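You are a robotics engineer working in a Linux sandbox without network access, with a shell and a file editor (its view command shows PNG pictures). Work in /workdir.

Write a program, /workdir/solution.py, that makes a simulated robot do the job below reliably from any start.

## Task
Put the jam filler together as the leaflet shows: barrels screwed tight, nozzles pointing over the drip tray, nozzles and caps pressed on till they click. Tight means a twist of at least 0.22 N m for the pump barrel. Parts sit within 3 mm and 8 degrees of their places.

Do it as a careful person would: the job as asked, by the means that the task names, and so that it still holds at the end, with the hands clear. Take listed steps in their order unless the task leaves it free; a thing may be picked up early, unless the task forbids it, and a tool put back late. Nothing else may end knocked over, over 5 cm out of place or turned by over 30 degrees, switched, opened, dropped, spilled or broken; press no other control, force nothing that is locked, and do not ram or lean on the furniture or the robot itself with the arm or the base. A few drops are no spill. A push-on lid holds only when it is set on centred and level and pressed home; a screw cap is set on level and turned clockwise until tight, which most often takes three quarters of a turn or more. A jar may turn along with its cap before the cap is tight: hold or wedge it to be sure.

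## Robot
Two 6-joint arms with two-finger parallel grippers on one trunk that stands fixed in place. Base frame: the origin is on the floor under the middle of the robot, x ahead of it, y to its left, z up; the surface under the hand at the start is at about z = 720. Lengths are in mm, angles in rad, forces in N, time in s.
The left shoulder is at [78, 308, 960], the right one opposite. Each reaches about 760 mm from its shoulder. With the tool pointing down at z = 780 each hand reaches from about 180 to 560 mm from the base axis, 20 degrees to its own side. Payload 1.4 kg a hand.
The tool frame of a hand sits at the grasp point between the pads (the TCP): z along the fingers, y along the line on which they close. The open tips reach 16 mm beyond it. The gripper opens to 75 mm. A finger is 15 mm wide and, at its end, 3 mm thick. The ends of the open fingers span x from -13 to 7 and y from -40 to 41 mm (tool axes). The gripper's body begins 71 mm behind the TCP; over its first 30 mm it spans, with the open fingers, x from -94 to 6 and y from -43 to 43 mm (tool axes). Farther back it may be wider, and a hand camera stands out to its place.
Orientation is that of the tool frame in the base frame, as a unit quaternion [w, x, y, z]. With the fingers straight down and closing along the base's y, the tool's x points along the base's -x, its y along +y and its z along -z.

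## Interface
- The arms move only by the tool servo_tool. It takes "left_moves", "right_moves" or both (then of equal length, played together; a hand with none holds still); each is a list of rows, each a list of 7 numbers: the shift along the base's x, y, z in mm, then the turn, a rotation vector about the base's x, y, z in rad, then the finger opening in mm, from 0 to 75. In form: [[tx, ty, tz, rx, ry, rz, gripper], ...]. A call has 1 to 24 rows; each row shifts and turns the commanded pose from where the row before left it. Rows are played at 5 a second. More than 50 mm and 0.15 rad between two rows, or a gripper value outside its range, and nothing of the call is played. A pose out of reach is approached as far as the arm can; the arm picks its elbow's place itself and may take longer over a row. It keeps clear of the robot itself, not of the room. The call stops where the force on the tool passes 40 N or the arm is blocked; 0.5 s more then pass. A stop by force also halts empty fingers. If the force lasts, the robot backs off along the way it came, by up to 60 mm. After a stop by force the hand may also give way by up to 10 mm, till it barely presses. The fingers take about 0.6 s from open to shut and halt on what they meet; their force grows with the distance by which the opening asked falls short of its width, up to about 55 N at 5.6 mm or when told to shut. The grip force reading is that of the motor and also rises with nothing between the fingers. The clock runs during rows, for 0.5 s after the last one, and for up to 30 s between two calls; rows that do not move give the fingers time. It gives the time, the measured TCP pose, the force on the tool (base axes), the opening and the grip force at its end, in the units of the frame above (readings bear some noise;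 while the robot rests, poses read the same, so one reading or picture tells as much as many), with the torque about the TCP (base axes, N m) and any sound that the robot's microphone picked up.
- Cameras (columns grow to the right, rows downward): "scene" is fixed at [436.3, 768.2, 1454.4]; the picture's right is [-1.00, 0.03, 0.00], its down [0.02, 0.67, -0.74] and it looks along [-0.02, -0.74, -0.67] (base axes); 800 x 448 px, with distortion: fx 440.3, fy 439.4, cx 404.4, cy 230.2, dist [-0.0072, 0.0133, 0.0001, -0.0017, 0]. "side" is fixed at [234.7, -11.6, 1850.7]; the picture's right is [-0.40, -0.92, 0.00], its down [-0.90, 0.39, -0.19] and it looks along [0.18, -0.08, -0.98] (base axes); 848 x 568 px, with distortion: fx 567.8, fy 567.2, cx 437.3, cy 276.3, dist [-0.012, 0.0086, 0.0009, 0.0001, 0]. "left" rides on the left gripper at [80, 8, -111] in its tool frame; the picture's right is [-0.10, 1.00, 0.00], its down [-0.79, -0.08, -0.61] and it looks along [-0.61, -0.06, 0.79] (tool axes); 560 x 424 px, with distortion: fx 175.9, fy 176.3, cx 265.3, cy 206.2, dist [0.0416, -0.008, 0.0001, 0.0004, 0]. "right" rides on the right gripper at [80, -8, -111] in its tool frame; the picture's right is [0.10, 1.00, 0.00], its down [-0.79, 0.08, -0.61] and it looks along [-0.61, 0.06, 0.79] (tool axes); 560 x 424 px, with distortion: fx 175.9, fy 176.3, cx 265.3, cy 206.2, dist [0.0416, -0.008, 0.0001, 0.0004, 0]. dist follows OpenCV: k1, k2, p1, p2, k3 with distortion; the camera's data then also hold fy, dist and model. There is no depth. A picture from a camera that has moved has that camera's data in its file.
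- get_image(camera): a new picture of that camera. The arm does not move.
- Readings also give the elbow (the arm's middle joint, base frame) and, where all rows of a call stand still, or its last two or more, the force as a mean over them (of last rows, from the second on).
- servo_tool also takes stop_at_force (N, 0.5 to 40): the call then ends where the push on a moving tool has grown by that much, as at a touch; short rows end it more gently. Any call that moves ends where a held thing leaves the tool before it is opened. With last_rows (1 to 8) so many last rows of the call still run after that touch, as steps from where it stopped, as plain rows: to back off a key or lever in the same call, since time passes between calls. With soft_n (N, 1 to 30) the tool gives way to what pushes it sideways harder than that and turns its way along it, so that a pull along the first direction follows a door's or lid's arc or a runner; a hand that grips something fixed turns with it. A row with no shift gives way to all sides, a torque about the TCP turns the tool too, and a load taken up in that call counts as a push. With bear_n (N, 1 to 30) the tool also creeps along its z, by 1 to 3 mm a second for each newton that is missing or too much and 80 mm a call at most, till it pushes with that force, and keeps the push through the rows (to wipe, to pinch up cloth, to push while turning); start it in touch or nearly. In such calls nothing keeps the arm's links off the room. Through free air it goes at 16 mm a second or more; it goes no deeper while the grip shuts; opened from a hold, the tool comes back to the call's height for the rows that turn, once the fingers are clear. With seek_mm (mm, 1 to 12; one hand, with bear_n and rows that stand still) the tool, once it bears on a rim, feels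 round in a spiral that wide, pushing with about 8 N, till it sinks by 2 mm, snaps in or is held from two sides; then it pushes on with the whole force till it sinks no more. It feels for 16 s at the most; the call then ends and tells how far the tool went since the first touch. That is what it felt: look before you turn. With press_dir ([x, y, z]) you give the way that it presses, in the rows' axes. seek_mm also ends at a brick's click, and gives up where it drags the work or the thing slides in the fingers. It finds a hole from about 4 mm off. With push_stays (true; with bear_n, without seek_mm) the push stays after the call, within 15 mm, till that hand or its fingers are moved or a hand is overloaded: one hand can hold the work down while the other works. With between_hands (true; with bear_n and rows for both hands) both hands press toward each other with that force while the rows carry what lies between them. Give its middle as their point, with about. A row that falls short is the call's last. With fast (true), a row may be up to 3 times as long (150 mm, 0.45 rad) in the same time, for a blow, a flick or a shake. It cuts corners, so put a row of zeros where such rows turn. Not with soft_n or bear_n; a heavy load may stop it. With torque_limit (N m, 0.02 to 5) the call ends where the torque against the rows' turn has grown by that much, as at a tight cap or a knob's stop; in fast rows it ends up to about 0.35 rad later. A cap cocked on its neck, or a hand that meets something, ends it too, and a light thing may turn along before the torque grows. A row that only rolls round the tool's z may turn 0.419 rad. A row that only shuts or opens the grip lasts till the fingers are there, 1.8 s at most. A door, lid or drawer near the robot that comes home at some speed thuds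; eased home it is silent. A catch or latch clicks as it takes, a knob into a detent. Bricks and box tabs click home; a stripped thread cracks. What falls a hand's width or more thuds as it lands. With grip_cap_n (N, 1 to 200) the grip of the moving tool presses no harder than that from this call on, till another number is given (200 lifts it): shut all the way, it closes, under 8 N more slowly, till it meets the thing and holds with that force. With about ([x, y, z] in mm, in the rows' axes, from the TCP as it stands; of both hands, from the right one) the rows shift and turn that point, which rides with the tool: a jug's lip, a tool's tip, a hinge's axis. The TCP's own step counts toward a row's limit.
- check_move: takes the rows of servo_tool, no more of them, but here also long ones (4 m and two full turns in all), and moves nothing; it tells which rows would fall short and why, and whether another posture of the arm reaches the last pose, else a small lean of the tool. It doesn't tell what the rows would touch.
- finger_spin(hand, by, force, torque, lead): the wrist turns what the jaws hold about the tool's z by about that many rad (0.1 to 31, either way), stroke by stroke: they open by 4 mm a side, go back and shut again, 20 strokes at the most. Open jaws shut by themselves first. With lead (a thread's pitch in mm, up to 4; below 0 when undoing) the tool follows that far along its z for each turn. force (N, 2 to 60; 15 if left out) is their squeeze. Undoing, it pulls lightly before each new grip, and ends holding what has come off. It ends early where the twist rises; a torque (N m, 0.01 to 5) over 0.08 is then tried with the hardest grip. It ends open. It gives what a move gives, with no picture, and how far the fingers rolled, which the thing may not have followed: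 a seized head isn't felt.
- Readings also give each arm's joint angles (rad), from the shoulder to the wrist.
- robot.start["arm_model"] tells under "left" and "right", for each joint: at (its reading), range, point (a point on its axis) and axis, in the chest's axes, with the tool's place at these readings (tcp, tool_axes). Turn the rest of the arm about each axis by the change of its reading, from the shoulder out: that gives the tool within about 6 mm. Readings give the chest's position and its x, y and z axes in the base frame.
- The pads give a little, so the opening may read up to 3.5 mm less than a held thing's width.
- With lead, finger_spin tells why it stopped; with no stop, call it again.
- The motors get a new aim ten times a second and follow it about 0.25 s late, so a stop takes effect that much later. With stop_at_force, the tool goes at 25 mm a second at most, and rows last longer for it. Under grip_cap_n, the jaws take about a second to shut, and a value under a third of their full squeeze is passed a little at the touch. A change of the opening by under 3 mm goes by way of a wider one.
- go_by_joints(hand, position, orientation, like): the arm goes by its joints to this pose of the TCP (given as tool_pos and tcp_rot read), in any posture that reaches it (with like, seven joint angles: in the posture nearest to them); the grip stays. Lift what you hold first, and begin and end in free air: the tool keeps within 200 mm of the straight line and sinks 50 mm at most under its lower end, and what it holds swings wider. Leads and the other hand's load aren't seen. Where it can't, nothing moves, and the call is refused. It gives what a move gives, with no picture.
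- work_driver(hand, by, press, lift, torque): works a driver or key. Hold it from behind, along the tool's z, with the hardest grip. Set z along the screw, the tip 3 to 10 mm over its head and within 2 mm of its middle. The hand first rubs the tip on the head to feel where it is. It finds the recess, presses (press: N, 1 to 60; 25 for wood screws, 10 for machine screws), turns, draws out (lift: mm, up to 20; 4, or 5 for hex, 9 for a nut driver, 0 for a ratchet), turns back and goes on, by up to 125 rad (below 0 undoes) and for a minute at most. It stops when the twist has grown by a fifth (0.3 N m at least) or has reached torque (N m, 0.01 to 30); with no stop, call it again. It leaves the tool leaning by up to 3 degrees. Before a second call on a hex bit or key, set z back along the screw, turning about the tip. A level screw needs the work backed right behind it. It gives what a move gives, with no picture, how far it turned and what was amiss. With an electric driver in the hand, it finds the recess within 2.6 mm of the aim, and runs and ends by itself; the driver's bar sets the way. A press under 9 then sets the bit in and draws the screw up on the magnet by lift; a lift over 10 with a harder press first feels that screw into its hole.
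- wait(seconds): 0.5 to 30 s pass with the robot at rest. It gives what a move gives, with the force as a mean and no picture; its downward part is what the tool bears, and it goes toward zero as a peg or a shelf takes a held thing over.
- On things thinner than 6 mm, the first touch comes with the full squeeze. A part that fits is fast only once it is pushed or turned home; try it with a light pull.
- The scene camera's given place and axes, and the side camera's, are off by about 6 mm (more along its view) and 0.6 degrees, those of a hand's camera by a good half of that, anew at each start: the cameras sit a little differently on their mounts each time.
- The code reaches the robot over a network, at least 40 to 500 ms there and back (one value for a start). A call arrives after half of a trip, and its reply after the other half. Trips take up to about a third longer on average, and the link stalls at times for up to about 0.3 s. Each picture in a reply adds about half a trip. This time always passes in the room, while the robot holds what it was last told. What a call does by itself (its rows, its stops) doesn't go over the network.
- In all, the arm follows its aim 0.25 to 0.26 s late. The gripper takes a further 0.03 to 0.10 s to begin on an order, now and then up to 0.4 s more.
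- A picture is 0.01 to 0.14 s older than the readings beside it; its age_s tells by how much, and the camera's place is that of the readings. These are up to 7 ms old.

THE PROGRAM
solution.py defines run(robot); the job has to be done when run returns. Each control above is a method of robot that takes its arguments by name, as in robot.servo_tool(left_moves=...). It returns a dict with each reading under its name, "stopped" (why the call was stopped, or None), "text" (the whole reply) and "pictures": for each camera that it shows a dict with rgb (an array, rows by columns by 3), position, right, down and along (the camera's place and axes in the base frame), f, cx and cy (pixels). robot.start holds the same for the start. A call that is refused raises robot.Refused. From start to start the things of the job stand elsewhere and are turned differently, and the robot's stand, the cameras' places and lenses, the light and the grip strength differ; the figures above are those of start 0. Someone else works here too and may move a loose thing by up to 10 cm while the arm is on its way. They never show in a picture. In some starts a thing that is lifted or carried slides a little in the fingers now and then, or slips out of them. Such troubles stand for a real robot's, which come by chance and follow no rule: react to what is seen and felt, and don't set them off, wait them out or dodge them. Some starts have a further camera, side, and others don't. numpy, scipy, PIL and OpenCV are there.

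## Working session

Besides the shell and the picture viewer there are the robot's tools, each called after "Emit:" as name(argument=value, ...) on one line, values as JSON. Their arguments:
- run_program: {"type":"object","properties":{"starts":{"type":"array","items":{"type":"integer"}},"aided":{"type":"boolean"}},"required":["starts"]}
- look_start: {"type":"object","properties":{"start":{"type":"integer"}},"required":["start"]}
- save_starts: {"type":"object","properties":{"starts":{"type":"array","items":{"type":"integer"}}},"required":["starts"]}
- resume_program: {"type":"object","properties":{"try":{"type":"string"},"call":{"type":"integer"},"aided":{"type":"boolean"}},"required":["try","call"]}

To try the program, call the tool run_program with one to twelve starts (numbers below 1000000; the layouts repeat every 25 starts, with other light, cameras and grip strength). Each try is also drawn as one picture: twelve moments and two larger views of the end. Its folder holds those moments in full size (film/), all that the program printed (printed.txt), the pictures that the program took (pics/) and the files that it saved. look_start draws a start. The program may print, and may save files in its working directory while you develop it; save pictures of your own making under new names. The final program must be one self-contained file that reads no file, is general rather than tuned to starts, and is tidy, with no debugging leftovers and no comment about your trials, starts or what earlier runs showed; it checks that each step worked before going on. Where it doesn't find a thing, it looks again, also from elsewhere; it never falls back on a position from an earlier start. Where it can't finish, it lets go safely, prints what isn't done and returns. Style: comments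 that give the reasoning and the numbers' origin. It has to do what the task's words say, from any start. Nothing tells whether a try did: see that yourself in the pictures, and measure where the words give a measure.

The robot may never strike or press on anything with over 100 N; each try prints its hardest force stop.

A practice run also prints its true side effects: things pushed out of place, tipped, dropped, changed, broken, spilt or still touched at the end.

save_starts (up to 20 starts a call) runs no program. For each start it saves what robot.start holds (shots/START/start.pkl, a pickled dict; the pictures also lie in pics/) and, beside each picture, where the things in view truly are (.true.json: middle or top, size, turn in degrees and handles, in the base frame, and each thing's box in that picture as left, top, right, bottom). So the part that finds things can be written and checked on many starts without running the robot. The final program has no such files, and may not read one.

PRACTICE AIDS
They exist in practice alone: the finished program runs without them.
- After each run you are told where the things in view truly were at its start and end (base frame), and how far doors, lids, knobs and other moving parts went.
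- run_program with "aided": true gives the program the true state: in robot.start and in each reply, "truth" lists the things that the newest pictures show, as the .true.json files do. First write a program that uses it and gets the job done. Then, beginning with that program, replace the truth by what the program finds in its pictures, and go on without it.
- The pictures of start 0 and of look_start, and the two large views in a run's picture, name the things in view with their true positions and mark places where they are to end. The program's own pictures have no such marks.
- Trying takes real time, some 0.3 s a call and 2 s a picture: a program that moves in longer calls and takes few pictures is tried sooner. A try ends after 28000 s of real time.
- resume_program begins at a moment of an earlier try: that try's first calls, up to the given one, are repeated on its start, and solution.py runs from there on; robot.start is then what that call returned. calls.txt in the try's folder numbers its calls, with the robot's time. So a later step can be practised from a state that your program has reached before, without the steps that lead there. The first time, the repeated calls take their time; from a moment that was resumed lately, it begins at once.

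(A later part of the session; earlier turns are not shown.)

```bash
cd /workdir; cat src/m6_arms.py src/m7_sight.py
```

```text
from m5_plan import *  #DEV
from contextlib import suppress


# --------------------------------------------------------------------------
# Driving the robot
# --------------------------------------------------------------------------

class Trouble(Exception):
    """A step didn't work out."""


TRIM = np.array([7.0] * 3 + [0.05] * 3)       # twice the most that friction keeps the tool from its command
TOUCH = 16.0                                  # N; twice the most that friction shows as a force in free air
BORNE = 6.5                                   # N; more than it shows upward


class Arms:
    """Moves the hands to true poses, and keeps the world model up with what the robot reads and sees."""

    def __init__(self, robot):
        self.robot, self.world = robot, World()
        self.reading, self.clicks = {}, 0
        self.note(robot.start)
        self.command = dict(self.reading)       # rows count from the commanded pose, so it is kept track of
        self.adrift = set()                     # the hands whose commanded pose is only guessed
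        self.opening = dict.fromkeys(HANDS, 75.0)
        for hand in HANDS:
            self.world.mount[hand] = inv(self.reading[hand]) @ camera_pose(robot.start["pictures"][hand])

    def note(self, reply):
        self.reply = reply
        self.clicks += "snap" in (reply.get("heard") or "")
        for hand in HANDS:
            self.reading[hand] = pose = shift(reply[hand + "_tool_pos"])
            pose[:3, :3] = Rotation.from_quat(np.roll(reply[hand + "_tcp_rot"], -1)).as_matrix()
            self.world.read(hand, pose)
            self.world.width[hand] = reply[hand + "_width"]

    def force(self, hand):
        return np.array(self.reply[hand + "_ft_force"], float)

    def load(self, hand):
        return next((t for t in self.world.things if t.holder == hand), None)

    def play(self, hand, poses, opening=None, **options):
        """Play commanded poses, one a row. Returns why that was stopped, or None."""
        self.opening[hand] = self.opening[hand] if opening is None else float(opening)
        fine = [self.command[hand]]
        for pose in poses:
            start, step = fine[-1], between(fine[-1], pose)
            count = int(max(norm(step[:3]) / 49, norm(step[3:]) / 0.149)) + 1       # the longest row allowed
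            fine += [stepped(start, step * (i + 1) / count) for i in range(count)]
        for i in range(1, len(fine), 24):
            way = np.array([self.command[hand], *fine[i:i + 24]])
            width = self.world.width[hand]
            before = self.reading[hand], self.reply["time_s"], hand in self.adrift  #DEV
            rows = [[*step, self.opening[hand]] for step in between(way[:-1], way[1:]).round(5).tolist()]
            self.note(self.robot.servo_tool(**{hand + "_moves": rows}, **options))
            self.command[hand] = way[-1]
            self.robot.moved(hand, way, before, self.reading[hand], self.reply, options)  #DEV
            if self.reply["stopped"] or "bear_n" in options or "out of reach" in self.reply["text"]:
                self.command[hand] = self.reading[hand]
                self.adrift.add(hand)
            load = self.load(hand)
            if load and not self.opening[hand] and (
                    self.world.width[hand] < width / 2 or "left the tool" in (self.reply["stopped"] or "")):
                self.world.forget(load)
                raise Trouble(f"the {load.kind} slipped out of the fingers")
            if self.reply["stopped"]:
                return self.reply["stopped"]

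    def follow(self, hand, corners, pace=35.0, **options):
        """Go through joint angles by rows of pace mm at most, easing into each corner since the arm lags."""
        poses, q = [], inverse(hand, self.command[hand])[0]
        for goal in corners:
            fine = forward(hand, np.linspace(q, goal, 21))
            steps = between(fine[:-1], fine[1:])
            size = 20 * max(norm(steps[:, :3]).max() / pace, norm(steps[:, 3:]).max() / 0.13)
            if size > 0.01 or goal is corners[-1]:
                count = int(size) + 1
                shares = np.r_[np.arange(1, count), count - 0.3, count] / count
                poses += list(forward(hand, q + shares[:, None] * (goal - q)))
            q = goal
        return self.play(hand, poses, **options)

    def line(self, hand, pose, pace=20.0, **options):
        """Go straight to a true pose. Returns why that was stopped, or None."""
        q, room = self.world.joints_for(hand, pose)
        if room < -0.12:
            raise Trouble(f"the {hand} hand can't reach there")
        start, goal = self.command[hand], forward(hand, q)
        step = between(start, goal)
        count = int(max(norm(step[:3]) / pace, norm(step[3:]) / 0.1)) + 1
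        return self.play(hand, [stepped(start, step * (i + 1) / count) for i in range(count)], **options)

    def home_in(self, hand, pose, points, tolerance, trim=np.zeros(6)):
        """Bring these points of the tool to where the pose has them. Friction leaves the joints 2 to 4 mm
        short, so the command goes beyond the pose by a trim, which is returned. Adding more than half of
        the miss each time makes the joints hunt."""
        for _ in range(8):
            self.go(hand, stepped(pose, trim), pace=6)
            now = self.world.tool(hand)
            miss = apply(pose, points) - apply(now, points)
            if norm(miss * (1, 1, 0.5)).max() < tolerance:
                break
            spin = 0.45 * between(now, pose)[3:]
            lever = pose[:3, :3] @ np.mean(points, 0)
            trim = np.clip(trim + np.r_[0.45 * miss.mean(0) - np.cross(spin, lever), spin], -TRIM, TRIM)
        self.robot.log("    home", _ + 1, miss.round(1).tolist(), trim[:3])  #DEV
        return trim

    def go(self, hand, pose, **options):
        """Go straight to a true pose, where nothing should stop the hand."""
        stopped = self.line(hand, pose, **options)
        if stopped or norm(self.force(hand)) > TOUCH:
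            raise Trouble(f"the {hand} hand met something")

    def rise(self, hand, height, **options):
        """Go straight up, and back toward the shoulder where the arm is too short for that."""
        pose = shift(0, 0, height) @ self.world.tool(hand)
        self.go(hand, self.world.pose_at(hand, within_reach(self.world, hand, pose, 0.02)), **options)
        self.anchor(hand)

    def lower(self, hand, pose, trim=np.zeros(6)):
        """Go down to a true pose, or till something bears the hand. Friction can leave it 8 mm above its command.
        The arm gives 1 mm for 1.5 N, so short ways need no guard against force."""
        for extra in (0, 3, 6, 9):
            height = self.world.tool(hand)[2, 3] - pose[2, 3]
            if height < 1.5 or extra and self.force(hand)[2] > BORNE:
                break
            guard = {"stop_at_force": 9} if height > 14 else {}
            self.line(hand, shift(0, 0, -extra) @ stepped(pose, trim), pace=5 if guard else 3, **guard)

    def rest(self, hand):
        """Stop pushing: aim at where the hand is."""
        self.play(hand, [self.reading[hand]])

    def stay(self, hand, rows=1, **options):
        return self.play(hand, [self.command[hand]] * rows, **options)

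    def anchor(self, hand):
        """Make the commanded pose known again; go_by_joints alone takes an absolute one. Free air only."""
        if hand in self.adrift:
            pose = self.command[hand]
            with suppress(self.robot.Refused):      # at the very end of its reach; the guess has to do then
                self.note(self.robot.go_by_joints(
                    hand=hand, position=pose[:3, 3].tolist(),
                    orientation=np.roll(Rotation.from_matrix(pose[:3, :3]).as_quat(), 1).tolist(),
                    like=np.insert(inverse(hand, pose)[0], 2, 0).tolist()))
                self.adrift.discard(hand)

    def travel(self, hand, pose, opening=None):
        """Go to a true pose over everything that stands about, with the other arm out of the way."""
        self.park(other_hand(hand))
        self.cross(hand, pose, opening)

    def cross(self, hand, pose, opening=None):
        load = self.load(hand)
        wide = self.world.width[hand] if load else max(self.opening[hand], opening or 0)
        corners = route(self.world, hand, pose, wide, load)
        if self.follow(hand, list(corners[1:]), opening=opening):
            raise Trouble(f"the {hand} hand met something on its way")
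        self.anchor(hand)

    def park(self, hand):
        if norm((self.world.tool(hand) - park_pose(hand))[:3, 3]) > 60:
            self.cross(hand, park_pose(hand))

    def picture(self, camera):
        return self.world.new_view(camera, self.robot.get_image(camera=camera)["pictures"][camera])
from m6_arms import *  #DEV


# --------------------------------------------------------------------------
# Keeping track of things
# --------------------------------------------------------------------------

# What the leaflet lists, with base and rack; the most telling first, since known things hide and rule out others.
COUNT = {"base": 1, "lid": 1, "follower": 1, "rack": 1, "ring": 2, "piston": 2, "valve": 2,
         "bar": 1, "tray": 1, "cap": 2, "barrel": 2, "hopper": 1, "nozzle": 2}
LANDMARKS = list(COUNT)[:7]                     # these show well enough in the scene camera alone
WORKPLACE = (380.0, 680.0, -250.0, 300.0)       # where both arms could work on the base

# Tool poses (x, y, z, heading, tilt) from which a hand's camera overlooks the near and the far part of the table.
VANTAGES = {"left": ((340, 330, 960, 0, -0.1), (440, 400, 925, 0.35, 0.15), (610, 340, 920, 0, 0.5),
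                     (590, 110, 920, -0.35, 0.55), (430, 110, 925, -0.3, 0.15)),
            "right": ((340, -280, 960, 0, -0.1), (430, -110, 935, 0.35, 0.15), (590, -120, 930, 0.3, 0.55),
                      (430, -340, 930, -0.3, 0.1))}
STANDING = np.array([1, 1, 0.3, 0.003, 0.003, 0.02])    # how well the pose of a thing on the table is known
SEATED = np.array([1, 1, 2, 0.02, 0.02, 0.03])          # and that of a part just let go in its place


class Sight:
    def __init__(self, arms):
        self.arms, self.world = arms, arms.world
        self.base = None
        self.queried = set()        # the loose things that have once been taken for moved
        self.seen = {}  #DEV

    def tell(self, part):  #DEV
        return "part %.0f/%.2f filler %.2f/%.0f L%d" % (*self.seen.get(part, (0, 0)), *agreement(self.seen, self.world.family(self.base)), self.world.level)  #DEV

    def known(self, kind):
        return [t for t in self.world.things if t.kind == kind]

    def missing(self):
        return [kind for kind in COUNT if len(self.known(kind)) < COUNT[kind]]

    def loose(self):
        return [t for t in self.world.things if t.kind in COUNT and t.kind not in FIXTURES
                and not t.fitted and t.holder not in HANDS]

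    # ---- the whole table

    def search(self, views, kinds, least, spread):
        """Look for the missing things of these kinds, and enter those that score more than least."""
        world = self.world
        for kind in kinds:
            wanted = COUNT[kind] - len(self.known(kind))
            area = WORKPLACE if kind == "base" else REACHABLE
            for score, pose in candidates(world, views, kind, area, wanted) if wanted else ():
                thing = Thing(kind, pose)
                if kind in self.missing() and not overlaps(world, thing): self.arms.robot.log(f"   find {kind} {score:.2f}", pose[:2, 3], self.arms.robot.true(kind, pose))  #DEV
                if score > least and kind in self.missing() and not overlaps(world, thing):
                    world.put(thing, None, pose, STANDING * (spread, spread, 1, 1, 1, 2))
                    if kind == "rack":
                        for name, at in [("hopper", (0, 0, 8))] + [("nozzle", (*at, 10)) for at in NOZZLE_HOLDERS]:
                            world.put(Thing(name, None), thing, shift(at), [0.7, 0.7, 0.5, 0.01, 0.01, 0.03])
                    for view in views:
                        world.fit(view, world.family(thing))

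    def trace(self, views, fixture):
        """Base and rack stand loose too. Find one anew, with all that it carries, if it isn't where it was."""
        world, family = self.world, self.world.family(fixture)
        here = edge_scores(world, views, fixture)[0]
        self.arms.robot.log(f"   trace {fixture.kind} {here:.2f}")  #DEV
        if here < 0.45:
            world.things = [t for t in world.things if t not in family]
            rough = by_edges(world, views, fixture.kind, around(fixture.pose, 120), 4,
                             yaw_of(fixture.pose) + np.radians(range(-15, 16, 3)))
            world.things += family
            old, best = fixture.pose, (here + 0.05, fixture.pose)
            for pose, _ in rough:
                fixture.pose = pose
                best = max(best, refine(world, views, fixture, 9), key=lambda b: b[0])
            fixture.pose = best[1]
            self.arms.robot.log(f"   traced {fixture.kind} {best[0]:.2f}", between(old, best[1]))  #DEV
            if fixture.pose is not old:
                world.put(fixture, None, fixture.pose, STANDING * (3, 3, 1, 1, 1, 1))
                for view in views:
                    world.fit(view, family)

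    def evidence(self, views, thing):
        """How much of a thing the views should show (in 4 px of edge), and how well they do, from 0 to 1."""
        world = self.world
        due = sum(world.edges(view, [thing]).weight.sum() for view in views)
        if thing.kind == "valve" and thing.holder is not None:
            # Down in its neck a valve shows only the top of its knob; higher up it would cover the rim.
            knob, rim = (colour_votes(world, views, GREEN, apply(world.pose(thing), circle(r, z, 12)))
                         for r, z in ((3.5, 20), (14.5, 21.5)))
            self.arms.robot.log("   valve", knob.mean().round(2), np.sort(rim)[-3:].mean().round(2))  #DEV
            return due, knob.mean() - np.sort(rim)[-3:].mean()
        return due, edge_scores(world, views, thing)[0] * (due + 6) / (due + 1e-6)

    def revise(self, views, sockets):
        """Forget what the views don't show where it was, and look for what is missing: first in the sockets
        (kind, and pose on the base) that it may have dropped into."""
        world = self.world
        for fixture in self.known("base") + self.known("rack"):
            self.trace(views, fixture)
        for thing in self.loose():
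            due, score = self.evidence(views, thing)
            if score < 0.42: self.arms.robot.log(f"   weak {thing.kind} {due:.0f}/{score:.2f}", self.arms.robot.true(thing.kind, self.world.pose(thing)))  #DEV
            if due > 8 and score < 0.33:
                world.forget(thing)
        for kind, pose in sockets:
            if kind in self.missing():
                thing = world.put(Thing(kind, None), self.base, pose, SEATED)
                for view in views:
                    world.fit(view, [thing])
                due, score = self.evidence(views, thing)
                self.arms.robot.log(f"   socket {kind} {due:.0f}/{score:.2f}", self.arms.robot.true(thing.kind, self.world.pose(thing)))  #DEV
                if due < 8 or score < 0.42:
                    world.forget(thing)
        self.search(views, COUNT, 0.4, 5)

    def vantages(self, near):
        poses = [(hand, shift(v[:3]) @ tool(*v[3:])) for hand in HANDS for v in VANTAGES[hand]]
        if near is not None:
            poses.sort(key=lambda p: norm(p[1][:2, 3] + (20, 0) - near[:2]))
            poses = sorted(poses[:3], key=lambda p: p[0]) + sorted(poses[3:], key=lambda p: p[0])
        return poses

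    def survey(self, near=None, sockets=()):
        """Look the table over, with the scene camera and then from each vantage. If the trouble was near some
        point, the three nearest come first and may do."""
        arms, world = self.arms, self.world
        for hand in HANDS:
            arms.park(hand)
        views = [arms.picture("scene")]
        try:
            if self.base:
                world.take_in(views[0])
            else:
                self.search(views, LANDMARKS, 0.3, 25)
            for i, (hand, pose) in enumerate(self.vantages(near)):
                arms.travel(hand, overhead(world, hand, pose, arms.load(hand)))
                view = arms.picture(hand)
                if world.take_in(view, anew=True) or self.base:
                    world.keep_view(view)
                    views.append(view)
                self.arms.robot.log("   vantage", hand, pose[:3, 3], world.level, views[-1] is view)  #DEV
                if near is not None and i == 2:
                    self.revise(views, sockets)
                    if not self.missing():
                        return
            self.revise(views, sockets)
        finally:
            for view in views:
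                world.drop_slot(view)
        if not self.base and self.known("base"):
            self.base = self.known("base")[0]
            world.things.append(Thing("room", self.base.pose))

    # ---- close by

    def look(self, camera):
        """Take a picture in. Returns it, and for each thing how much outline is due and the share found."""
        world, view = self.world, self.arms.picture(camera)
        held = view.hand and self.arms.load(camera)
        seen = world.take_in(view)
        if seen is None: self.arms.robot.log("   no match", camera)  #DEV
        if seen is None:
            seen = world.fit(view, [held]) if held else {}
        if held and seen[held][1] < 0.7:
            self.reseat(view, seen, held)
        if view.slot is not None:
            world.drop_slot(view)
        self.seen = seen  #DEV
        return view, seen

    def try_pose(self, view, seen, thing, pose, spread, pivot=None):
        """Try another pose in its holder for a thing, and keep it if it fits the picture clearly better."""
        world, (was_due, was_found) = self.world, seen.get(thing, (0, 0))
        before = world.snapshot()
        old = thing.pose  #DEV
        thing.pose = pose
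        world.doubt(thing, spread, pivot)
        due, found = world.fit(view, [thing])[thing]
        if found > max(0.5, was_found + 0.1) and due > 0.7 * was_due:
            self.arms.robot.log(f"   {'SLID' if pivot is not None else 'SHIFTED'} {thing.kind} {was_due:.0f}/{was_found:.2f}>{due:.0f}/{found:.2f}", between(old, thing.pose) * (1, 1, 1, 57, 57, 57), self.arms.robot.true(thing.kind, world.pose(thing)))  #DEV
            seen[thing] = due, found
        else:
            world.restore(before, view)

    def reseat(self, view, seen, part):
        """Find a held part anew if it has slid in the fingers: along the pads, or about the line they close on."""
        world, old = self.world, part.pose
        steps = np.arange(-8, 9) * 1.5
        slides = grid(steps, steps).reshape(-1, 3)[:, (0, 2, 1)]
        offsets = slides @ world.tool(part.holder)[:3, :3].T
        best = edge_scores(world, [view], part)[0] + 0.04, old
        for pitch in np.radians(range(-24, 25, 6)):
            part.pose = shift(FINGERTIPS) @ turn(1, pitch) @ shift(-FINGERTIPS) @ old
            score = edge_scores(world, [view], part, offsets) - 0.003 * norm(slides) - 0.1 * abs(pitch)
            best = max(best, (score.max(), shift(slides[score.argmax()]) @ part.pose), key=lambda b: b[0])
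        part.pose = old
        if best[1] is not old:
            self.try_pose(view, seen, part, best[1], [2, 0.4, 2, 0.01, 0.06, 0.01], FINGERTIPS)

    def touched(self, held=None):
        """After a touch the base, which stands loose, may have slid, and so may a part in the fingers."""
        self.world.doubt(self.base, [0.7, 0.7, 0, 0, 0, 0.005])
        if held:
            self.world.doubt(held, [0.7, 0.2, 0.7, 0.01, 0.03, 0.01], FINGERTIPS)

    def confirm(self, hand, part):
        """Make sure that a loose part is where the hand is about to take it."""
        world = self.world
        world.doubt(part, STANDING * (1, 1, 0, 0, 0, 0.5))
        view, seen = self.look(hand)
        score, pose = refine(world, [view], part, 24)
        if score > edge_scores(world, [view], part)[0] + 0.08:
            self.try_pose(view, seen, part, inv(world.pose(part.holder)) @ pose, STANDING * (3, 3, 1, 1, 1, 2))
        if agreement(seen, [part])[0] < 0.5: self.arms.robot.log("  LOW", part.kind, self.tell(part), f"refined {score:.2f}", between(world.pose(part), pose)[:2], self.arms.robot.true(part.kind, pose))  #DEV
        if agreement(seen, [part])[0] < 0.42:
            if part.holder is None:
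                world.forget(part)
            raise Trouble(f"the {part.kind} isn't where it was")
        return view, seen

    def check_table(self, view, seen):
        """Make sure that nothing loose in the picture has been moved, since it might now be in the way."""
        for thing in self.loose():
            if thing not in self.queried and doubtful(seen, [thing], 0.25, 10):
                score = refine(self.world, [view], thing, 9)[0]
                self.arms.robot.log("   gone?", view.hand, thing.kind, "%.0f/%.2f" % seen[thing], f"{score:.2f}", self.arms.robot.true(thing.kind, self.world.pose(thing)))  #DEV
                if score < 0.28:
                    self.queried.add(thing)
                    raise Trouble(f"the {thing.kind} isn't where it was")

    def check_hold(self, hand, part):
        """See how the part sits in the fingers. Returns what was seen."""
        self.world.doubt(part, [0.2, 0.05, 0.2, 0.002, 0.01, 0.002], FINGERTIPS)
        seen = self.look(hand)[1]
        if agreement(seen, [part])[0] < 0.5: self.arms.robot.log("  LOW held", part.kind, self.tell(part), self.arms.robot.true(part.kind, self.world.pose(part)))  #DEV
        return seen

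    def check_filler(self, seen):
        """Make sure that the filler is where it is thought to be."""
        if agreement(seen, self.world.family(self.base))[0] < 0.35:
            raise Trouble("the filler isn't where it was")
```

```bash
cd /workdir; cat src/m8_job.py; cat dev/rig.py; cat solution.py
```

```text
from m7_sight import *  #DEV


# --------------------------------------------------------------------------
# The job
# --------------------------------------------------------------------------

# A step of the leaflet: the part, its place on the base, and the heights of its foot over the table
# when it sits, when it first meets what it goes into, and when it is let go.
Step = namedtuple("Step", "kind at seat entry free")
STEPS = ([Step("tray", (-89.0, 0.0), 11, 17, 12)]
         + [Step("nozzle", at, 46, 59, 46) for at in NOZZLE_SOCKETS]
         + [Step("valve", at, 44.5, 66, 57) for at in NECKS]     # lower down the fingers would wedge in the neck
         + [Step("ring", at, 44.5, 66, 46.5) for at in NECKS]
         + [Step("barrel", at, 61.5, 66, 61.5) for at in NECKS]  # so far on top of the thread
         + [Step("piston", at, 66.5, 122.5, 69) for at in NECKS]
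         + [Step("bar", (0.0, 0.0), 141.3, 164.5, 142)]
         + [Step("cap", at, 149.5, 164.5, 149.5) for at in NECKS]
         + [Step("hopper", HOPPER_SOCKET, 44.5, 64, 46), Step("follower", HOPPER_SOCKET, 90.5, 162.5, 98),
            Step("lid", HOPPER_SOCKET, 155.5, 162.5, 155.5)])
CLICKS = ("nozzle", "cap")
SCREWED_HOME, PITCH = 52.5, 3.0     # the height of a tight barrel's foot, and how far it sinks in a turn
ROD_TIP = (0.0, 0.0, 98.0)
DOWNWARD = [0, 0, -1]
FULL_GRIP = 200
ATTEMPTS = 8


class BadHold(Trouble):
    """The part should be put down and taken anew."""


class Job:
    def __init__(self, robot):
        self.arms = Arms(robot)
        self.world, self.sight = self.arms.world, Sight(self.arms)
        self.fitted = {}                # step: the part that sits there
        self.hand = self.grip = None    # the hand at work, and how it holds its part

    # ---- where things belong

    def seated(self, kind, at=None):
        return [part for step, part in self.fitted.items() if step.kind == kind and at in (None, step.at)]

    def place(self, step, height):
        """The part's pose in the base's frame with its foot at this height. Pistons and hopper have play,
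        so what goes onto them is aimed at them as they stand."""
        if step.kind in ("bar", "cap"):
            tips = [apply(p.pose, ROD_TIP) for p in self.seated("piston", step.at if step.kind == "cap" else None)]
            along = tips[0] - tips[-1]
            return shift(*np.mean(tips, 0)[:2], height) @ turn(2, np.arctan2(along[1], along[0]))
        if step.kind in ("follower", "lid"):
            hopper = self.seated("hopper")[0].pose
            return shift(*apply(hopper, (0, 0, height - hopper[2, 3]))[:2], height)
        return shift(*step.at, height) @ turn(2, np.pi / 2 if step.kind == "tray" else 0)

    def goal(self, step, height):
        return self.world.pose(self.sight.base) @ self.place(step, height)

    def on_base(self, part):
        return inv(self.world.pose(self.sight.base)) @ self.world.pose(part)

    def sits(self, step, part):
        """Whether the part is in its place: by the task's 3 mm and 8 degrees, and 1 mm for what the cameras miss."""
        pose, place = self.on_base(part), self.place(step, step.seat)
        skew = 0 if part.kind in ROUND else np.abs(wrap(yaw_of(place @ twins(part.kind)) - yaw_of(pose))).min()
        return norm((pose - place)[:3, 3]) < 4 and max(lean_of(pose), skew) < np.radians(8)

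    def report(self, tag, step, part):  #DEV
        T = self.on_base(part); d = between(self.place(step, T[2, 3]), T); r = self.arms.reply; h = part.holder  #DEV
        self.arms.robot.log(f"  {tag} t{r['time_s']:.0f} off{d[:2]} z{T[2, 3]:.1f} lean{np.degrees(T[:2, 2])}" + ("" if part.kind in ROUND else f" yaw{np.degrees(wrap(2 * d[5]) / 2):.1f}"), self.sight.tell(part), f"F{r[h + '_ft_force']} w{r[h + '_width']}" if h in HANDS else "", r.get("heard", ""), "|", self.arms.robot.true(part.kind, self.world.pose(part)))  #DEV

    # ---- taking up and putting down

    def take(self, part, plan):
        arms, world, hand, grip = self.arms, self.world, plan.hand, plan.grip

        def above(height):
            return shift(0, 0, height) @ world.pose(part) @ plan.take @ grip.pose

        self.hand, self.grip = hand, grip
        arms.travel(hand, above(50), grip.opening)
        self.sight.check_table(*self.sight.confirm(hand, part))
        self.sight.check_table(*self.sight.look("scene"))
        arms.go(hand, above(16))
        self.sight.confirm(hand, part)
        arms.home_in(hand, above(0), [FINGERTIPS], 1.6)
        arms.stay(hand, opening=0, grip_cap_n=FULL_GRIP)
        # The pads give, so the opening reads up to 3.5 mm less than the part's width.
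        if not max(grip.width - 4, 0.8) < world.width[hand] < grip.width + 3:
            arms.stay(hand, opening=grip.opening)
            raise Trouble(f"the {part.kind} wasn't gripped as meant")
        # The pads have centred the part and turned it parallel to themselves; the rest of its pose is as it was.
        meant, found = inv(grip.pose), inv(world.tool(hand)) @ world.pose(part) @ plan.take
        held = apply(grip.pose, FINGERTIPS)
        pivot = apply(found, held) * (1, 0, 1)
        pose = turn(1, between(meant, found)[4]) @ meant
        world.put(part, hand, shift(pivot - apply(pose, held)) @ pose, np.zeros(6))
        world.doubt(part, [1, 0.4, 1, 0.02, 0.03, 0.02], pivot)
        arms.rise(hand, 45)
        self.sight.check_hold(hand, part)

    def way_to_hold(self, part, pose, rise):
        """Which twin of the part in hand is best set down at this pose, as it is held; None if none can be."""
        held = Grip(inv(part.pose), *self.grip[1:])
        cost, twin = Site(self.world, self.hand, part, pose, rise, [held], slack=4).best(0, held.release)
        return twin if np.isfinite(cost) else None

    def put_down(self, part):
        """Stand the part in hand on a free spot of the table."""
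        arms, world, hand = self.arms, self.world, self.hand
        for spot in free_places(world, hand, part, world.tool(hand)[:3, 3]):
            pose = on_table(*spot[:2], 0 if part.kind in ROUND else yaw_of(world.pose(part)))
            twin = self.way_to_hold(part, shift(0, 0, 3) @ pose, 35)
            if twin is not None:
                break
        else:
            raise Trouble(f"there is no room to put the {part.kind} down")

        def above(height):
            return shift(0, 0, height) @ pose @ twin @ inv(part.pose)

        arms.travel(hand, above(40))
        self.sight.check_hold(hand, part)
        arms.go(hand, above(10), pace=8)
        arms.lower(hand, above(-3))
        arms.rest(hand)
        arms.stay(hand, opening=self.grip.release)
        world.put(part, None, on_table(*world.pose(part)[:2, 3], yaw_of(world.pose(part))), STANDING * (2, 2, 1, 1, 1, 2))
        arms.rise(hand, 45)
        self.sight.confirm(hand, part)

    # ---- setting in

    @staticmethod
    def passage(step):
        """The lowest height at which the arm has to be free with the part, and how far up from there."""
        return step.free + 2, max(step.entry + 20 - step.free, 35)

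    def bring(self, step, part):
        """Carry the part over its place. Returns which of its twins is to be set in."""
        lowest, rise = self.passage(step)
        twin = self.way_to_hold(part, self.goal(step, lowest), rise)
        if twin is None:
            raise BadHold(f"the {part.kind} can't be set in as it is held")
        self.arms.travel(self.hand, self.goal(step, step.entry + 22) @ twin @ inv(part.pose))
        self.sight.check_filler(self.sight.check_hold(self.hand, part))
        self.report("brought", step, part)  #DEV
        return twin

    def line_up(self, step, part, aim):
        """Bring the part just over the rim. All fits have about a millimetre of play, so the aim has to be
        better than that. Returns the command's trim."""
        arms, hand = self.arms, self.hand
        ends = [(-60.0, 0, 0), (60.0, 0, 0)] if step.kind == "bar" else [(0.0, 0, 0)]
        arms.line(hand, aim(step.entry + 8), pace=8)
        arms.anchor(hand)
        self.sight.check_filler(self.sight.check_hold(hand, part))
        trim = arms.home_in(hand, aim(step.entry + 3.5), apply(part.pose, ends), 1.5)
        self.sight.check_hold(hand, part)
        self.report("by hand", step, part)  #DEV
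        return arms.home_in(hand, aim(step.entry + 2.5), apply(part.pose, ends), 0.7, trim)

    def insert(self, step, part, twin):
        """Get the part past the rim and down. If it catches, feel round for the hole; failing that,
        back off and aim anew."""
        arms, world, hand, clicks = self.arms, self.world, self.hand, self.arms.clicks

        def aim(height):
            return self.goal(step, height) @ twin @ inv(part.pose)

        def foot():
            return self.on_base(part)[2, 3]

        past_rim = step.entry - 3.5     # a rim that holds the part up bends the arm, which reads as 2 mm of way
        for attempt in range(4):
            trim = self.line_up(step, part, aim)
            self.report("aimed", step, part)  #DEV
            arms.lower(hand, aim(max(step.entry - 7, step.free - 2)), trim)
            self.report("pushed", step, part)  #DEV
            # Feeling round ends with the part right down, which for a valve drives the fingers into the neck.
            if foot() > past_rim and (step.kind != "valve" or attempt > 1):
                arms.stay(hand, 3, bear_n=4, seek_mm=4, press_dir=DOWNWARD)
                trim = np.zeros(6)
                self.report("sought", step, part)  #DEV
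            if foot() < past_rim and step.kind in CLICKS:
                for force in (14, 20, 28):
                    if arms.clicks == clicks:
                        arms.stay(hand, 8, bear_n=force, press_dir=DOWNWARD)
                        self.report(f"pressed {force}", step, part)  #DEV
            elif foot() < step.free - 4:
                arms.line(hand, shift(0, 0, step.free - foot()) @ world.tool(hand))
            elif foot() < past_rim:
                arms.lower(hand, aim(step.free), trim)
                self.report("lowered", step, part)  #DEV
            # The hand is to rest where it is, or it would spring aside as it opens.
            arms.rest(hand)
            self.sight.touched(part)
            if step.kind in CLICKS and arms.clicks > clicks:
                return
            self.sight.check_hold(hand, part)
            self.report("rested", step, part)  #DEV
            # What needs no click drops the last of the way by itself, so less will do after a failure.
            allowed = min(3 * (1 if step.kind in CLICKS else attempt + 1), (step.entry - step.free) / 2)
            if foot() < step.free + allowed and norm((self.on_base(part) - self.place(step, 0))[:2, 3]) < 4:
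                return
            for piston in self.seated("piston") if step.kind in ("bar", "cap") else ():
                world.doubt(piston, [0.5, 0.5, 0, 0.01, 0.01, 0])
        raise BadHold(f"the {part.kind} doesn't go in")

    def leave(self, step, part, twin):
        """Let the part go, and see that it sits."""
        arms, world, hand = self.arms, self.world, self.hand
        arms.stay(hand, opening=self.grip.release)
        world.put(part, self.sight.base, self.place(step, step.seat) @ twin, SEATED)
        part.fitted = True
        self.sight.touched()
        try:
            for _ in range(2):
                arms.rise(hand, 40)
                due, score = self.sight.evidence([self.sight.look(hand)[0]], part)
                self.report(f"left {due:.0f}/{score:.2f}", step, part)  #DEV
                if due > 8 and score > 0.33 and self.sits(step, part):
                    self.fitted[step] = part
                    return
            raise Trouble(f"the {part.kind} doesn't sit in its place")
        except Trouble:
            world.forget(part)
            raise

    def fit_part(self, step):
        world = self.world
        if not self.held():
            loose = [t for t in self.sight.loose() if t.kind == step.kind]
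            if not loose:
                raise Trouble(f"the {step.kind} isn't to be seen")
            lowest, rise = self.passage(step)
            plans = [(best_plan(world, t, world.pose(t), self.goal(step, lowest), rise), t) for t in loose]
            plan, part = min(plans, key=lambda p: p[0].cost)
            if not plan.hand:
                raise Trouble(f"there is no way to get the {step.kind} to its place")
            self.arms.robot.log(f"### {STEPS.index(step)} {step.kind} {plan.hand} tilt {np.degrees(plan.grip.tilt):.0f} cost {plan.cost:.1f} at", world.pose(part)[:3, 3])  #DEV
            self.take(part, plan)
        part = self.held()
        twin = self.bring(step, part)
        self.insert(step, part, twin)
        self.leave(step, part, twin)

    def held(self):
        return self.hand and self.arms.load(self.hand)

    # ---- screwing

    def tighten(self, step):
        """Turn the barrel down, stroke by stroke. The arms reach it only leaning, so the whole hand swings
        round its axis. It is tight when it is down and the twist stops two strokes running."""
        arms, world, part = self.arms, self.world, self.fitted[step]
        plans = [(stroke_plan(world, hand, part, self.goal(step, SCREWED_HOME)), hand) for hand in HANDS]
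        (_, grip, first, last), hand = max(plans, key=lambda p: p[0][0] + 0.3 * (p[1] == self.hand))
        if grip is None:
            raise Trouble("there is no room to turn the barrel")
        self.arms.robot.log(f"### screw {hand} tilt {np.degrees(grip.tilt):.0f} from {np.degrees(first):.0f} to {np.degrees(last):.0f}")  #DEV

        def at(heading):
            # 2 mm deeper in the pads than for carrying, lest its corners wedge it out at their edge
            return self.goal(step, part.pose[2, 3]) @ turn(2, heading) @ shift(2, 0, 0) @ grip.pose

        def heading():
            return yaw_of(inv(self.goal(step, 0)) @ world.tool(hand) @ inv(grip.pose))

        def swing(to, **options):
            angles = np.linspace(heading(), to, int(abs(to - heading()) / 0.12) + 2)[1:]
            return arms.play(hand, [forward(hand, world.joints_for(hand, at(a))[0]) for a in angles], **options)

        def stroke(start, end):
            arms.line(hand, at(heading()))
            if swing(start):
                raise Trouble("the hand met something beside the barrel")
            arms.anchor(hand)
            self.sight.touched()
            self.sight.check_filler(self.sight.look(hand)[1])
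            arms.go(hand, at(start))
            # The pads slip at about 0.4 N m under 22 N, which spares the thread and doesn't turn the base along.
            arms.stay(hand, 3, opening=0, grip_cap_n=22)
            if not grip.width - 4 < world.width[hand] < grip.width + 3:
                raise Trouble("the barrel wasn't gripped as meant")
            stopped = swing(end, torque_limit=0.26)
            self.report(f"stroke {np.degrees(start - heading()):.0f} M{arms.reply[hand + '_torque'][2]} {(stopped or '')[30:70]}", step, part)  #DEV
            sunk = min(PITCH * (start - heading()) / (2 * np.pi), max(part.pose[2, 3] - SCREWED_HOME, 0))
            part.pose = shift(0, 0, -sunk) @ part.pose
            world.doubt(part, [0, 0, 0.6, 0, 0, 0])
            arms.stay(hand, opening=grip.opening)
            return "torque" in (stopped or "")

        self.hand, self.grip = hand, grip
        arms.travel(hand, shift(0, 0, 45) @ at((first + last) / 2), grip.opening)
        self.sight.check_filler(self.sight.look(hand)[1])
        arms.go(hand, at((first + last) / 2), pace=10)
        stops = 0
        for _ in range(int(30 / (first - last)) + 4):       # the thread has three turns; allow for half as much again
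            stops = stops + 1 if stroke(first, last) else 0
            if stops >= 2 and part.pose[2, 3] < SCREWED_HOME + 4:
                arms.rise(hand, 45)
                self.sight.look(hand)
                self.report("tight", step, part)  #DEV
                return
            if stops == 2:      # it binds too early, so it has caught askew: turn it back
                stroke(last, first)
                stops = 0
        raise Trouble("the barrel doesn't get tight")

    # ---- the whole

    def get_clear(self):
        """Take the hand up from whatever it was doing. A part that doesn't come along is let go."""
        arms, world, hand, part = self.arms, self.world, self.hand, self.held()
        arms.rest(hand)
        if part:
            goal = world.pose_at(hand, within_reach(world, hand, shift(0, 0, 60) @ world.tool(hand), 0.02))
            if not arms.line(hand, goal, stop_at_force=TOUCH):
                return
            world.forget(part)
        if not arms.opening[hand]:
            arms.stay(hand, opening=min(world.width[hand] + 9, 75))
        arms.rise(hand, 45)

    def recover(self, step, trouble):
        """Get the hand clear, and see how things stand now. A part that has slipped may have dropped home."""
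        near = self.world.tool(self.hand)[:3, 3] if self.hand else None
        if self.hand:
            self.get_clear()
        vacant = [s for s in STEPS if s.kind == step.kind and s not in self.fitted and self.sight.base]
        self.sight.survey(near, [(s.kind, self.place(s, s.seat)) for s in vacant])
        for other in vacant:
            for part in self.sight.loose():
                if part.kind == other.kind and self.sits(other, part):
                    self.world.hand_over(part, self.sight.base)
                    self.fitted[other], part.fitted = part, True
        if isinstance(trouble, BadHold) and self.held() and step.kind != "nozzle":      # a nozzle can't stand
            self.put_down(self.held())

    def carry_out(self, step):
        """Do a step, with a new look round after each failure. Returns whether it is done."""
        trouble = None
        for _ in range(ATTEMPTS):
            try:
                if trouble or not self.sight.base:
                    self.recover(step, trouble)
                if not self.sight.base:
                    raise Trouble("the filler's base isn't to be seen")
                if step not in self.fitted:
                    self.fit_part(step)
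                if step.kind == "barrel":
                    self.tighten(step)
                return True
            except Trouble as error:
                self.arms.robot.trouble(error, step.kind)  #DEV
                print(f"{step.kind}: {error}")
                trouble = error
        return False

    def withdraw(self):
        """Put down what is still held, and take both hands clear."""
        if self.hand:
            with suppress(Trouble):
                self.get_clear()
            with suppress(Trouble):
                if self.held():
                    self.put_down(self.held())
        for hand in HANDS:
            with suppress(Trouble):
                self.arms.park(hand)

    def run(self):
        for i, step in enumerate(STEPS):
            self.arms.robot.checkpoint(self, f"{i}")  #DEV
            if not self.carry_out(step):
                print("Not done:", ", ".join(s.kind for s in STEPS[i:]))
                break
        self.withdraw()
"""dev helpers for running on the robot: call log, checkpoints, truth"""
from util import *
from m8_job import *
import os,json
class Tap:
    def __init__(s,robot,n0=0):
        s.r=robot; s.start=robot.start; s.Refused=robot.Refused; s.n=n0; s.f=open('calls.pkl','wb'); s.truth=robot.start.get('truth'); s.t=open('log.txt','w',buffering=1)
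        pickle.dump(('start',{},s.slim(robot.start)),s.f)
    def slim(s,r):
        r=dict(r); r['pictures']={c:{k:v for k,v in p.items() if k!='rgb'} for c,p in r.get('pictures',{}).items()}; return r
    def __getattr__(s,name):
        def call(**k):
            r=getattr(s.r,name)(**k); s.n+=1; pickle.dump((name,k,s.slim(r)),s.f); s.f.flush()
            if r.get('truth'):
                s.truth=r['truth']
            if r.get('stopped') and 'torque grew' not in r['stopped']: s.log('   stop',r['stopped'][:90])
            if r.get('heard','snap')!='snap': s.log('   heard',r['heard'])
            return r
        return call
    def moved(s,h,way,before,read,r,opt):
        with open('moves.pkl','ab') as f: pickle.dump((s.n,h,way,before,read,r['time_s'],r[h+'_ft_force'],r['stopped'],opt,r[h+'_width']),f)
    def checkpoint(s,job,name,**extra):
        A=job.arms; A.robot=None; A.__dict__.pop('view',None); rp=A.reply; A.reply=s.slim(rp); A.world.__dict__.pop('last',None)
        pickle.dump((job,s.n,extra),open(f'cp_{name}.pkl','wb')); A.robot=s; A.reply=rp; s.log('== cp',name)
    def true(s,kind,T):
        mid=apply(T,SHAPES[kind].ball[0]); C=[t for t in s.truth or [] if NAME[t['name']]==kind and norm(np.array(t['centre'])-mid)<30]
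        if not C: return ''
        t=min(C,key=lambda t:norm(np.array(t['centre'])-mid)); return f"d{(np.array(t['centre'])-mid)[:2]} z{t['foot_top_z'][0]-720:.0f} tilt{t['tilt']}"
    def trouble(s,t,kind):
        s.log('TROUBLE',t,[(x['centre'],x['foot_top_z'],x['tilt']) for x in s.truth or [] if NAME[x['name']]==kind])
    def log(s,*a): print(s.n,*a,file=s.t)
def sounds(r):
    import re
    return [l[:110].replace('the commanded pose is now the measured one','').replace('tool went since the first touch','went') for l in r['text'].split('\n') if not re.match(r'(time_s|left|right|chest|truth|stopped)',l) and l.strip()]
def restore(robot,path):
    job,n,extra=pickle.load(open(path,'rb')); job.arms.robot=Tap(robot,n)
    for t in job.world.things: t.shape=SHAPES[t.kind]
    return job,extra
LOOSE=[8,8,.3,.003,.003,.08]
def truth_init(A):
    w=A.world; R=A.robot
    for h in HANDS: A.follow(h,[inverse(h,shift(0,0,0)@park_pose(h))[0]])
    V=[]; tr={}
    for t in R.start['truth']: tr[t['name'],tuple(t['centre'])]=t
    for c in ('scene','side'):
        if c in R.start['pictures']:
            V.append(A.picture(c))
            for t in R.truth: tr[t['name'],tuple(t['centre'])]=t
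    T=candidates(w,V,'base',(400,650,-200,250),1)[0][1]; b=np.round((T[:2,3]-(15,0))/50)*50+(15,0)
    base=w.put(Thing('base',None),None,on_table(*b),[4,4,.3,.002,.002,.02]); w.things.append(Thing('room',np.eye(4),base))
    tp=true_poses(tr.values()); noz=[T for k,T in tp if k=='nozzle']; hop=[T for k,T in tp if k=='hopper']
    Rk=on_table(*hop[0][:2,3],yaw_of(noz[0])); w.put(Thing('rack',None),None,Rk,[2,2,.3,.002,.002,.02])
    tp=[x for x in tp if x[0]!='nozzle']+[('nozzle',Rk@shift(*a,10)) for a in NOZZLE_HOLDERS]
    for k,T in tp: w.put(Thing(k,None),None,T,[1,1,.3,.003,.003,.02])
    for v in V:
        w.fit(v,spreads=(8,5,3,2,1.3,.9)); w.drop_slot(v)
    for h,p,hd,tl in (('left',(340,330,960),0,-.1),('left',(440,400,925),.35,.15),('left',(450,130,920),-.3,.2),('left',None,0,0),('right',(340,-280,960),0,-.1),('right',(430,-110,935),.35,.15),('right',(420,-340,930),-.3,.1)):
        if p is None: A.park(h); continue
        A.follow(h,[inverse(h,shift(p)@tool(hd,tl))[0]]); s=A.look(h); R.log('survey',h,bool(s))
    return base
def rel_truth(A,kind,near):
    """true pose of the thing of this kind nearest to a point"""
    C=[t for t in A.robot.truth if NAME[t['name']]==kind]
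    if not C: return 'not in view'
    t=min(C,key=lambda t:norm(np.array(t['centre'])-near)); return f"c{t['centre']} z{t['foot_top_z']} yaw{t['yaw']} tilt{t['tilt']}"
import sys; sys.path[:0]=['/workdir/src','/workdir/dev']
from rig import *
cv2.setNumThreads(1)
def run(robot):
    job=Job(Tap(robot)); job.run(); job.arms.robot.log('END',len(job.fitted),'cpu',time.process_time())
```

```bash
cd /workdir; ls runs | tail -30; cut -c1-230 runs/020_start119/log.txt | sed -n 1,140p
```

```text
013_start0
014_start1
014_start7
015_start0
016_start0
017_start0
018_start100
018_start101
018_start102
018_start103
018_start104
018_start105
018_start106
018_start107
018_start108
018_start109
018_start110
018_start111
020_start112
020_start113
020_start114
020_start115
020_start116
020_start117
020_start118
020_start119
020_start121
020_start122
020_start123
020_start124
0 == cp 0
3    find base 0.53 [452. -34.] 
3    find lid 0.59 [537.5 425.5] d[5.5 5.5] z0 tilt0
3    find follower 0.52 [ 331.5 -241. ] d[4.5 5. ] z0 tilt0
3    find rack 0.36 [ 588.4 -213.6] 
3    find ring 0.65 [412.  181.5] d[6.  5.5] z0 tilt0
3    find ring 0.63 [325. 150.] d[6. 5.] z0 tilt0
3    find piston 0.46 [285.  249.5] d[7.  7.5] z0 tilt0
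3    find piston 0.39 [588.  225.5] d[7.  4.5] z0 tilt0
3    find valve 0.43 [619.5  56. ] d[5.5 4. ] z0 tilt0
3    find valve 0.41 [ 367.5 -152.5] d[5.5 5.5] z0 tilt0
5    vantage left [340. 330. 960.] 0 True
7    vantage left [440. 400. 925.] 0 True
9    vantage left [610. 340. 920.] 0 True
11    vantage left [590. 110. 920.] 0 True
13    vantage left [430. 110. 925.] 0 True
16    vantage right [ 340. -280.  960.] 0 True
18    vantage right [ 430. -110.  935.] 0 True
20    vantage right [ 590. -120.  930.] 0 True
22    vantage right [ 430. -340.  930.] 0 True
22    trace base 0.61
22    trace rack 0.61
22    find bar 0.64 [278.5 -57. ] d[5.5 3. ] z0 tilt0
22    find tray 0.58 [ 466.7 -381.8] d[6.3 3.8] z0 tilt0
22    find cap 0.69 [ 337. -324.] d[6. 3.] z0 tilt0
22    find cap 0.66 [410.5 429. ] d[5.5 3. ] z0 tilt0
22    find barrel 0.53 [509. 205.] d[6. 3.] z0 tilt0
22    find barrel 0.45 [390.5 308.5] d[5.5 2.5] z0 tilt0
22 ### 0 tray right tilt 0 cost 1.5 at [ 467.5 -381.3  719.6]
24    no match right
24    SHIFTED tray 0/0.00>34/0.97 [ 0.5 -4.4  0.1  0.  -0.  -0.4] d[5.  7.7] z0 tilt0
29     home 2 [[-0.3, -0.4, -0.9]] [ 1.5 -0.3 -0.6]
34   brought t77 off[ 3.4 -5.1] z35.1 lean[-0.6  1.2] yaw0.2 part 29/0.83 filler 0.73/60 L0 F[-1.3, -0.7, 0.1] w1.9  | d[7.2 2.9] z33 tilt1
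38     home 2 [[-0.4, 0.8, 0.4]] [-0.8  0.5 -0.2]
39   by hand t82 off[-0.5 -1.9] z19.0 lean[0.4 0.7] yaw0.2 part 24/0.92 filler 0.69/52 L0 F[1.3, 0.1, 0.1] w1.9  | d[6.  2.8] z16 tilt2
45     home 6 [[0.4, 0.4, 0.4]] [0.4 0.4 2.1]
45   aimed t89 off[-0.4 -0.4] z19.1 lean[ 0.2 -0. ] yaw-0.0 part 24/0.92 filler 0.69/52 L0 F[2.1, 2.5, -1.8] w1.9  | d[4.9 2.4] z15 tilt3
47   pushed t92 off[-0.8  0.3] z14.3 lean[ 0.2 -0.2] yaw0.1 part 24/0.92 filler 0.69/52 L0 F[-2.2, -1.5, 7.5] w1.9  | d[5.3 1.7] z12 tilt3
48   sought t109 off[-0.6  2. ] z13.2 lean[-1.  -0.3] yaw-1.5 part 24/0.92 filler 0.69/52 L0 F[-0.4, -0.7, 4.4] w1.9  | d[5.3 2.1] z11 tilt2
48   lowered t109 off[-0.6  2. ] z13.2 lean[-1.  -0.3] yaw-1.5 part 24/0.92 filler 0.69/52 L0 F[-0.4, -0.7, 4.4] w1.9  | d[5.3 2.1] z11 tilt2
50   rested t110 off[-1.4  1.2] z13.5 lean[-0.8  0. ] yaw-1.4 part 24/1.00 filler 0.77/46 L0 F[-0.1, -1.2, 3.8] w1.9  | d[6.3 2.7] z11 tilt2
54   left 25/0.77 t116 off[-1.1  0.8] z10.3 lean[ 0.4 -0. ] yaw0.0 part 25/0.88 filler 0.80/97 L0   | d[6.  3.3] z11 tilt0
54 == cp 1
54 ### 1 nozzle right tilt 35 cost 1.6 at [ 513.5 -265.5  729.1]
61     home 2 [[1.0, 0.0, 0.5]] [ 1.2 -0.3 -0.5]
66   brought t137 off[-1.5 -0.6] z80.8 lean[-0.3  0.2] yaw1.0 part 34/0.76 filler 0.73/179 L0 F[-0.1, 0.4, 0.3] w19.6  | 
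71     home 3 [[0.1, -0.4, -0.2]] [1.5 1.3 0.2]
72   by hand t143 off[ 0.2 -0.3] z61.9 lean[-0.2 -0.4] yaw-0.3 part 34/0.84 filler 0.74/164 L0 F[-2.6, -1.8, 0.4] w19.6  | 
78     home 6 [[0.4, -0.0, 0.4]] [-0.3 -1.3 -1.1]
78   aimed t150 off[-0.4  0. ] z61.1 lean[0.1 0.1] yaw-0.0 part 34/0.84 filler 0.74/164 L0 F[0.5, 0.7, 0.3] w19.6  | 
80   pushed t153 off[-0.3  0.2] z52.1 lean[ 0.1 -0.1] yaw-0.1 part 34/0.84 filler 0.74/164 L0 F[-2.7, -1.2, 7.4] w19.6  | 
81   pressed 14 t156 off[-0.1  0.1] z47.0 lean[ 0.1 -0.1] yaw0.0 part 34/0.84 filler 0.74/164 L0 F[-6.8, -5.2, 15.4] w19.6 snap | 
86   left 32/0.62 t162 off[-0.4 -0.5] z46.9 lean[-0.4 -0.1] yaw-0.7 part 32/0.82 filler 0.81/210 L0   | 
86 == cp 2
86 ### 2 nozzle right tilt 35 cost 2.1 at [ 515.5 -155.3  729.2]
93     home 2 [[0.6, -1.2, 0.5]] [ 0.8 -0.2  0.3]
96    no match right
96    SLID nozzle 33/0.20>35/0.88 [-0.1 -0.3 -4.6 -0.   5.4  0. ] d[4.9 2.1] z44 tilt8
98    SLID nozzle 31/0.36>28/0.74 [-2.4  0.   1.5  0.2  4.1  0.1] d[5.  5.8] z80 tilt4
98   brought t182 off[-3.3 -5.3] z79.6 lean[ 4.6 -0. ] yaw0.3 part 28/0.74 filler 0.72/200 L9 F[-0.5, -0.7, 3.2] w19.4  | d[5.  5.8] z80 tilt4
101 TROUBLE the right hand met something [([395.0, -23.0, 808.0], [790.0, 826.0], 1)]
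107    vantage left [430. 110. 925.] 0 True
110    vantage right [ 430. -110.  935.] 9 True
112    vantage right [ 590. -120.  930.] 9 True
112    trace base 0.51
112    trace rack 0.02
112    traced rack 0.26 [183.  162.    0.3   0.   -0.    0. ]
112    weak follower 85/0.34 d[6.1 4.1] z0 tilt0
112    weak valve 49/0.02 
112    weak bar 127/0.35 d[-0.2  0.2] z0 tilt0
112    weak cap 21/0.30 d[6.2 3.3] z0 tilt0
112    find valve 0.21 [ 325.5 -187. ] d[7.5 9. ] z0 tilt0
112    find cap 0.26 [ 320.5 -135. ] 
112    find cap 0.21 [ 325. -186.] 
115    vantage left [590. 110. 920.] 0 True
117    vantage left [340. 330. 960.] 0 True
119    vantage left [610. 340. 920.] 0 True
121    vantage left [440. 400. 925.] 0 True
124    vantage right [ 340. -280.  960.] 0 True
126    vantage right [ 430. -340.  930.] 9 True
126    trace base 0.52
126    trace rack 0.00
126    traced rack 0.05 [0. 0. 0. 0. 0. 0.]
126    weak bar 264/0.36 d[-0.1  0.2] z0 tilt0
126    weak hopper 6/0.24 
126    find valve 0.23 [ 327.  -179.5] d[6.  1.5] z0 tilt0
126    find cap 0.38 [ 337. -324.] d[6. 3.] z0 tilt0
126    find cap 0.22 [ 328. -183.] 
126    find cap 0.20 [ 319.  -133.5] 
126    find cap 0.20 [395.5 306. ] 
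128   brought t265 off[-4.5 -4.4] z76.7 lean[1.1 1.4] yaw0.1 part 29/0.80 filler 0.53/207 L0 F[-0.7, 0.0, 2.2] w19.6  | d[3.5 6.2] z78 tilt1
132 TROUBLE the right hand met something [([394.0, -22.0, 808.0], [791.0, 825.0], 1)]
138    vantage left [430. 110. 925.] 0 True
141    vantage right [ 430. -110.  935.] 0 True
143    vantage right [ 590. -120.  930.] 0 True
143    trace base 0.52
143    trace rack 0.00
143    traced rack 0.26 [12.  -3.   0.   0.   0.  -0.2]
143    weak follower 85/0.35 d[6.1 4.1] z0 tilt0
143    weak bar 114/0.33 d[-0.1  0.2] z0 tilt0
143    weak hopper 0/0.00 
143    find valve 0.21 [ 324. -187.] d[9. 9.] z0 tilt0
143    find cap 0.21 [ 326.5 -186. ] 
143    find cap 0.19 [ 313. -138.] 
143    find cap 0.06 [ 787. -558.] 
146    vantage left [590. 110. 920.] 0 True
148    vantage left [340. 330. 960.] 0 True
150    vantage left [610. 340. 920.] 0 True
152    vantage left [440. 400. 925.] 0 True
155    vantage right [ 340. -280.  960.] 0 True
157    vantage right [ 430. -340.  930.] 1 True
157    trace base 0.53
157    trace rack 0.00
157    traced rack 0.05 [0. 0. 0. 0. 0. 0.]
157    weak bar 253/0.34 d[-0.1  0.2] z0 tilt0
157    weak hopper 0/0.00 
157    find valve 0.28 [ 325.5 -182.5] d[7.5 4.5] z0 tilt0
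157    find cap 0.41 [ 337. -324.] d[6. 3.] z0 tilt0
159   brought t346 off[-3.8 -7.9] z76.1 lean[1.2 1.6] yaw-0.2 part 29/0.89 filler 0.70/205 L0 F[-1.5, 0.0, 3.5] w19.6  | d[4.  6.8] z77 tilt2
163 TROUBLE the right hand met something [([395.0, -24.0, 808.0], [790.0, 825.0], 2)]
169    vantage left [430. 110. 925.] 0 True
172    vantage right [ 430. -110.  935.] 0 True
174    vantage right [ 590. -120.  930.] 0 True
174    trace base 0.52
174    trace rack 0.00
174    traced rack 0.35 [ -9.  -40.5   0.    0.    0.    0.1]
174    weak follower 85/0.35 d[6.1 4.1] z0 tilt0
174    weak bar 120/0.34 d[-0.1  0.2] z0 tilt0
174    weak cap 20/0.31 d[6.2 3.1] z0 tilt0
174    weak hopper 1/0.27 
174    find valve 0.20 [ 324. -187.] d[8. 8.] z0 tilt0
174    find cap 0.25 [ 319. -132.] 
174    find cap 0.20 [ 325. -186.] 
177    vantage left [590. 110. 920.] 0 True
179    vantage left [340. 330. 960.] 0 True
181    vantage left [610. 340. 920.] 0 True
183    vantage left [440. 400. 925.] 0 True
186    vantage right [ 340. -280.  960.] 0 True
188    vantage right [ 430. -340.  930.] 1 True
188    trace base 0.52
```

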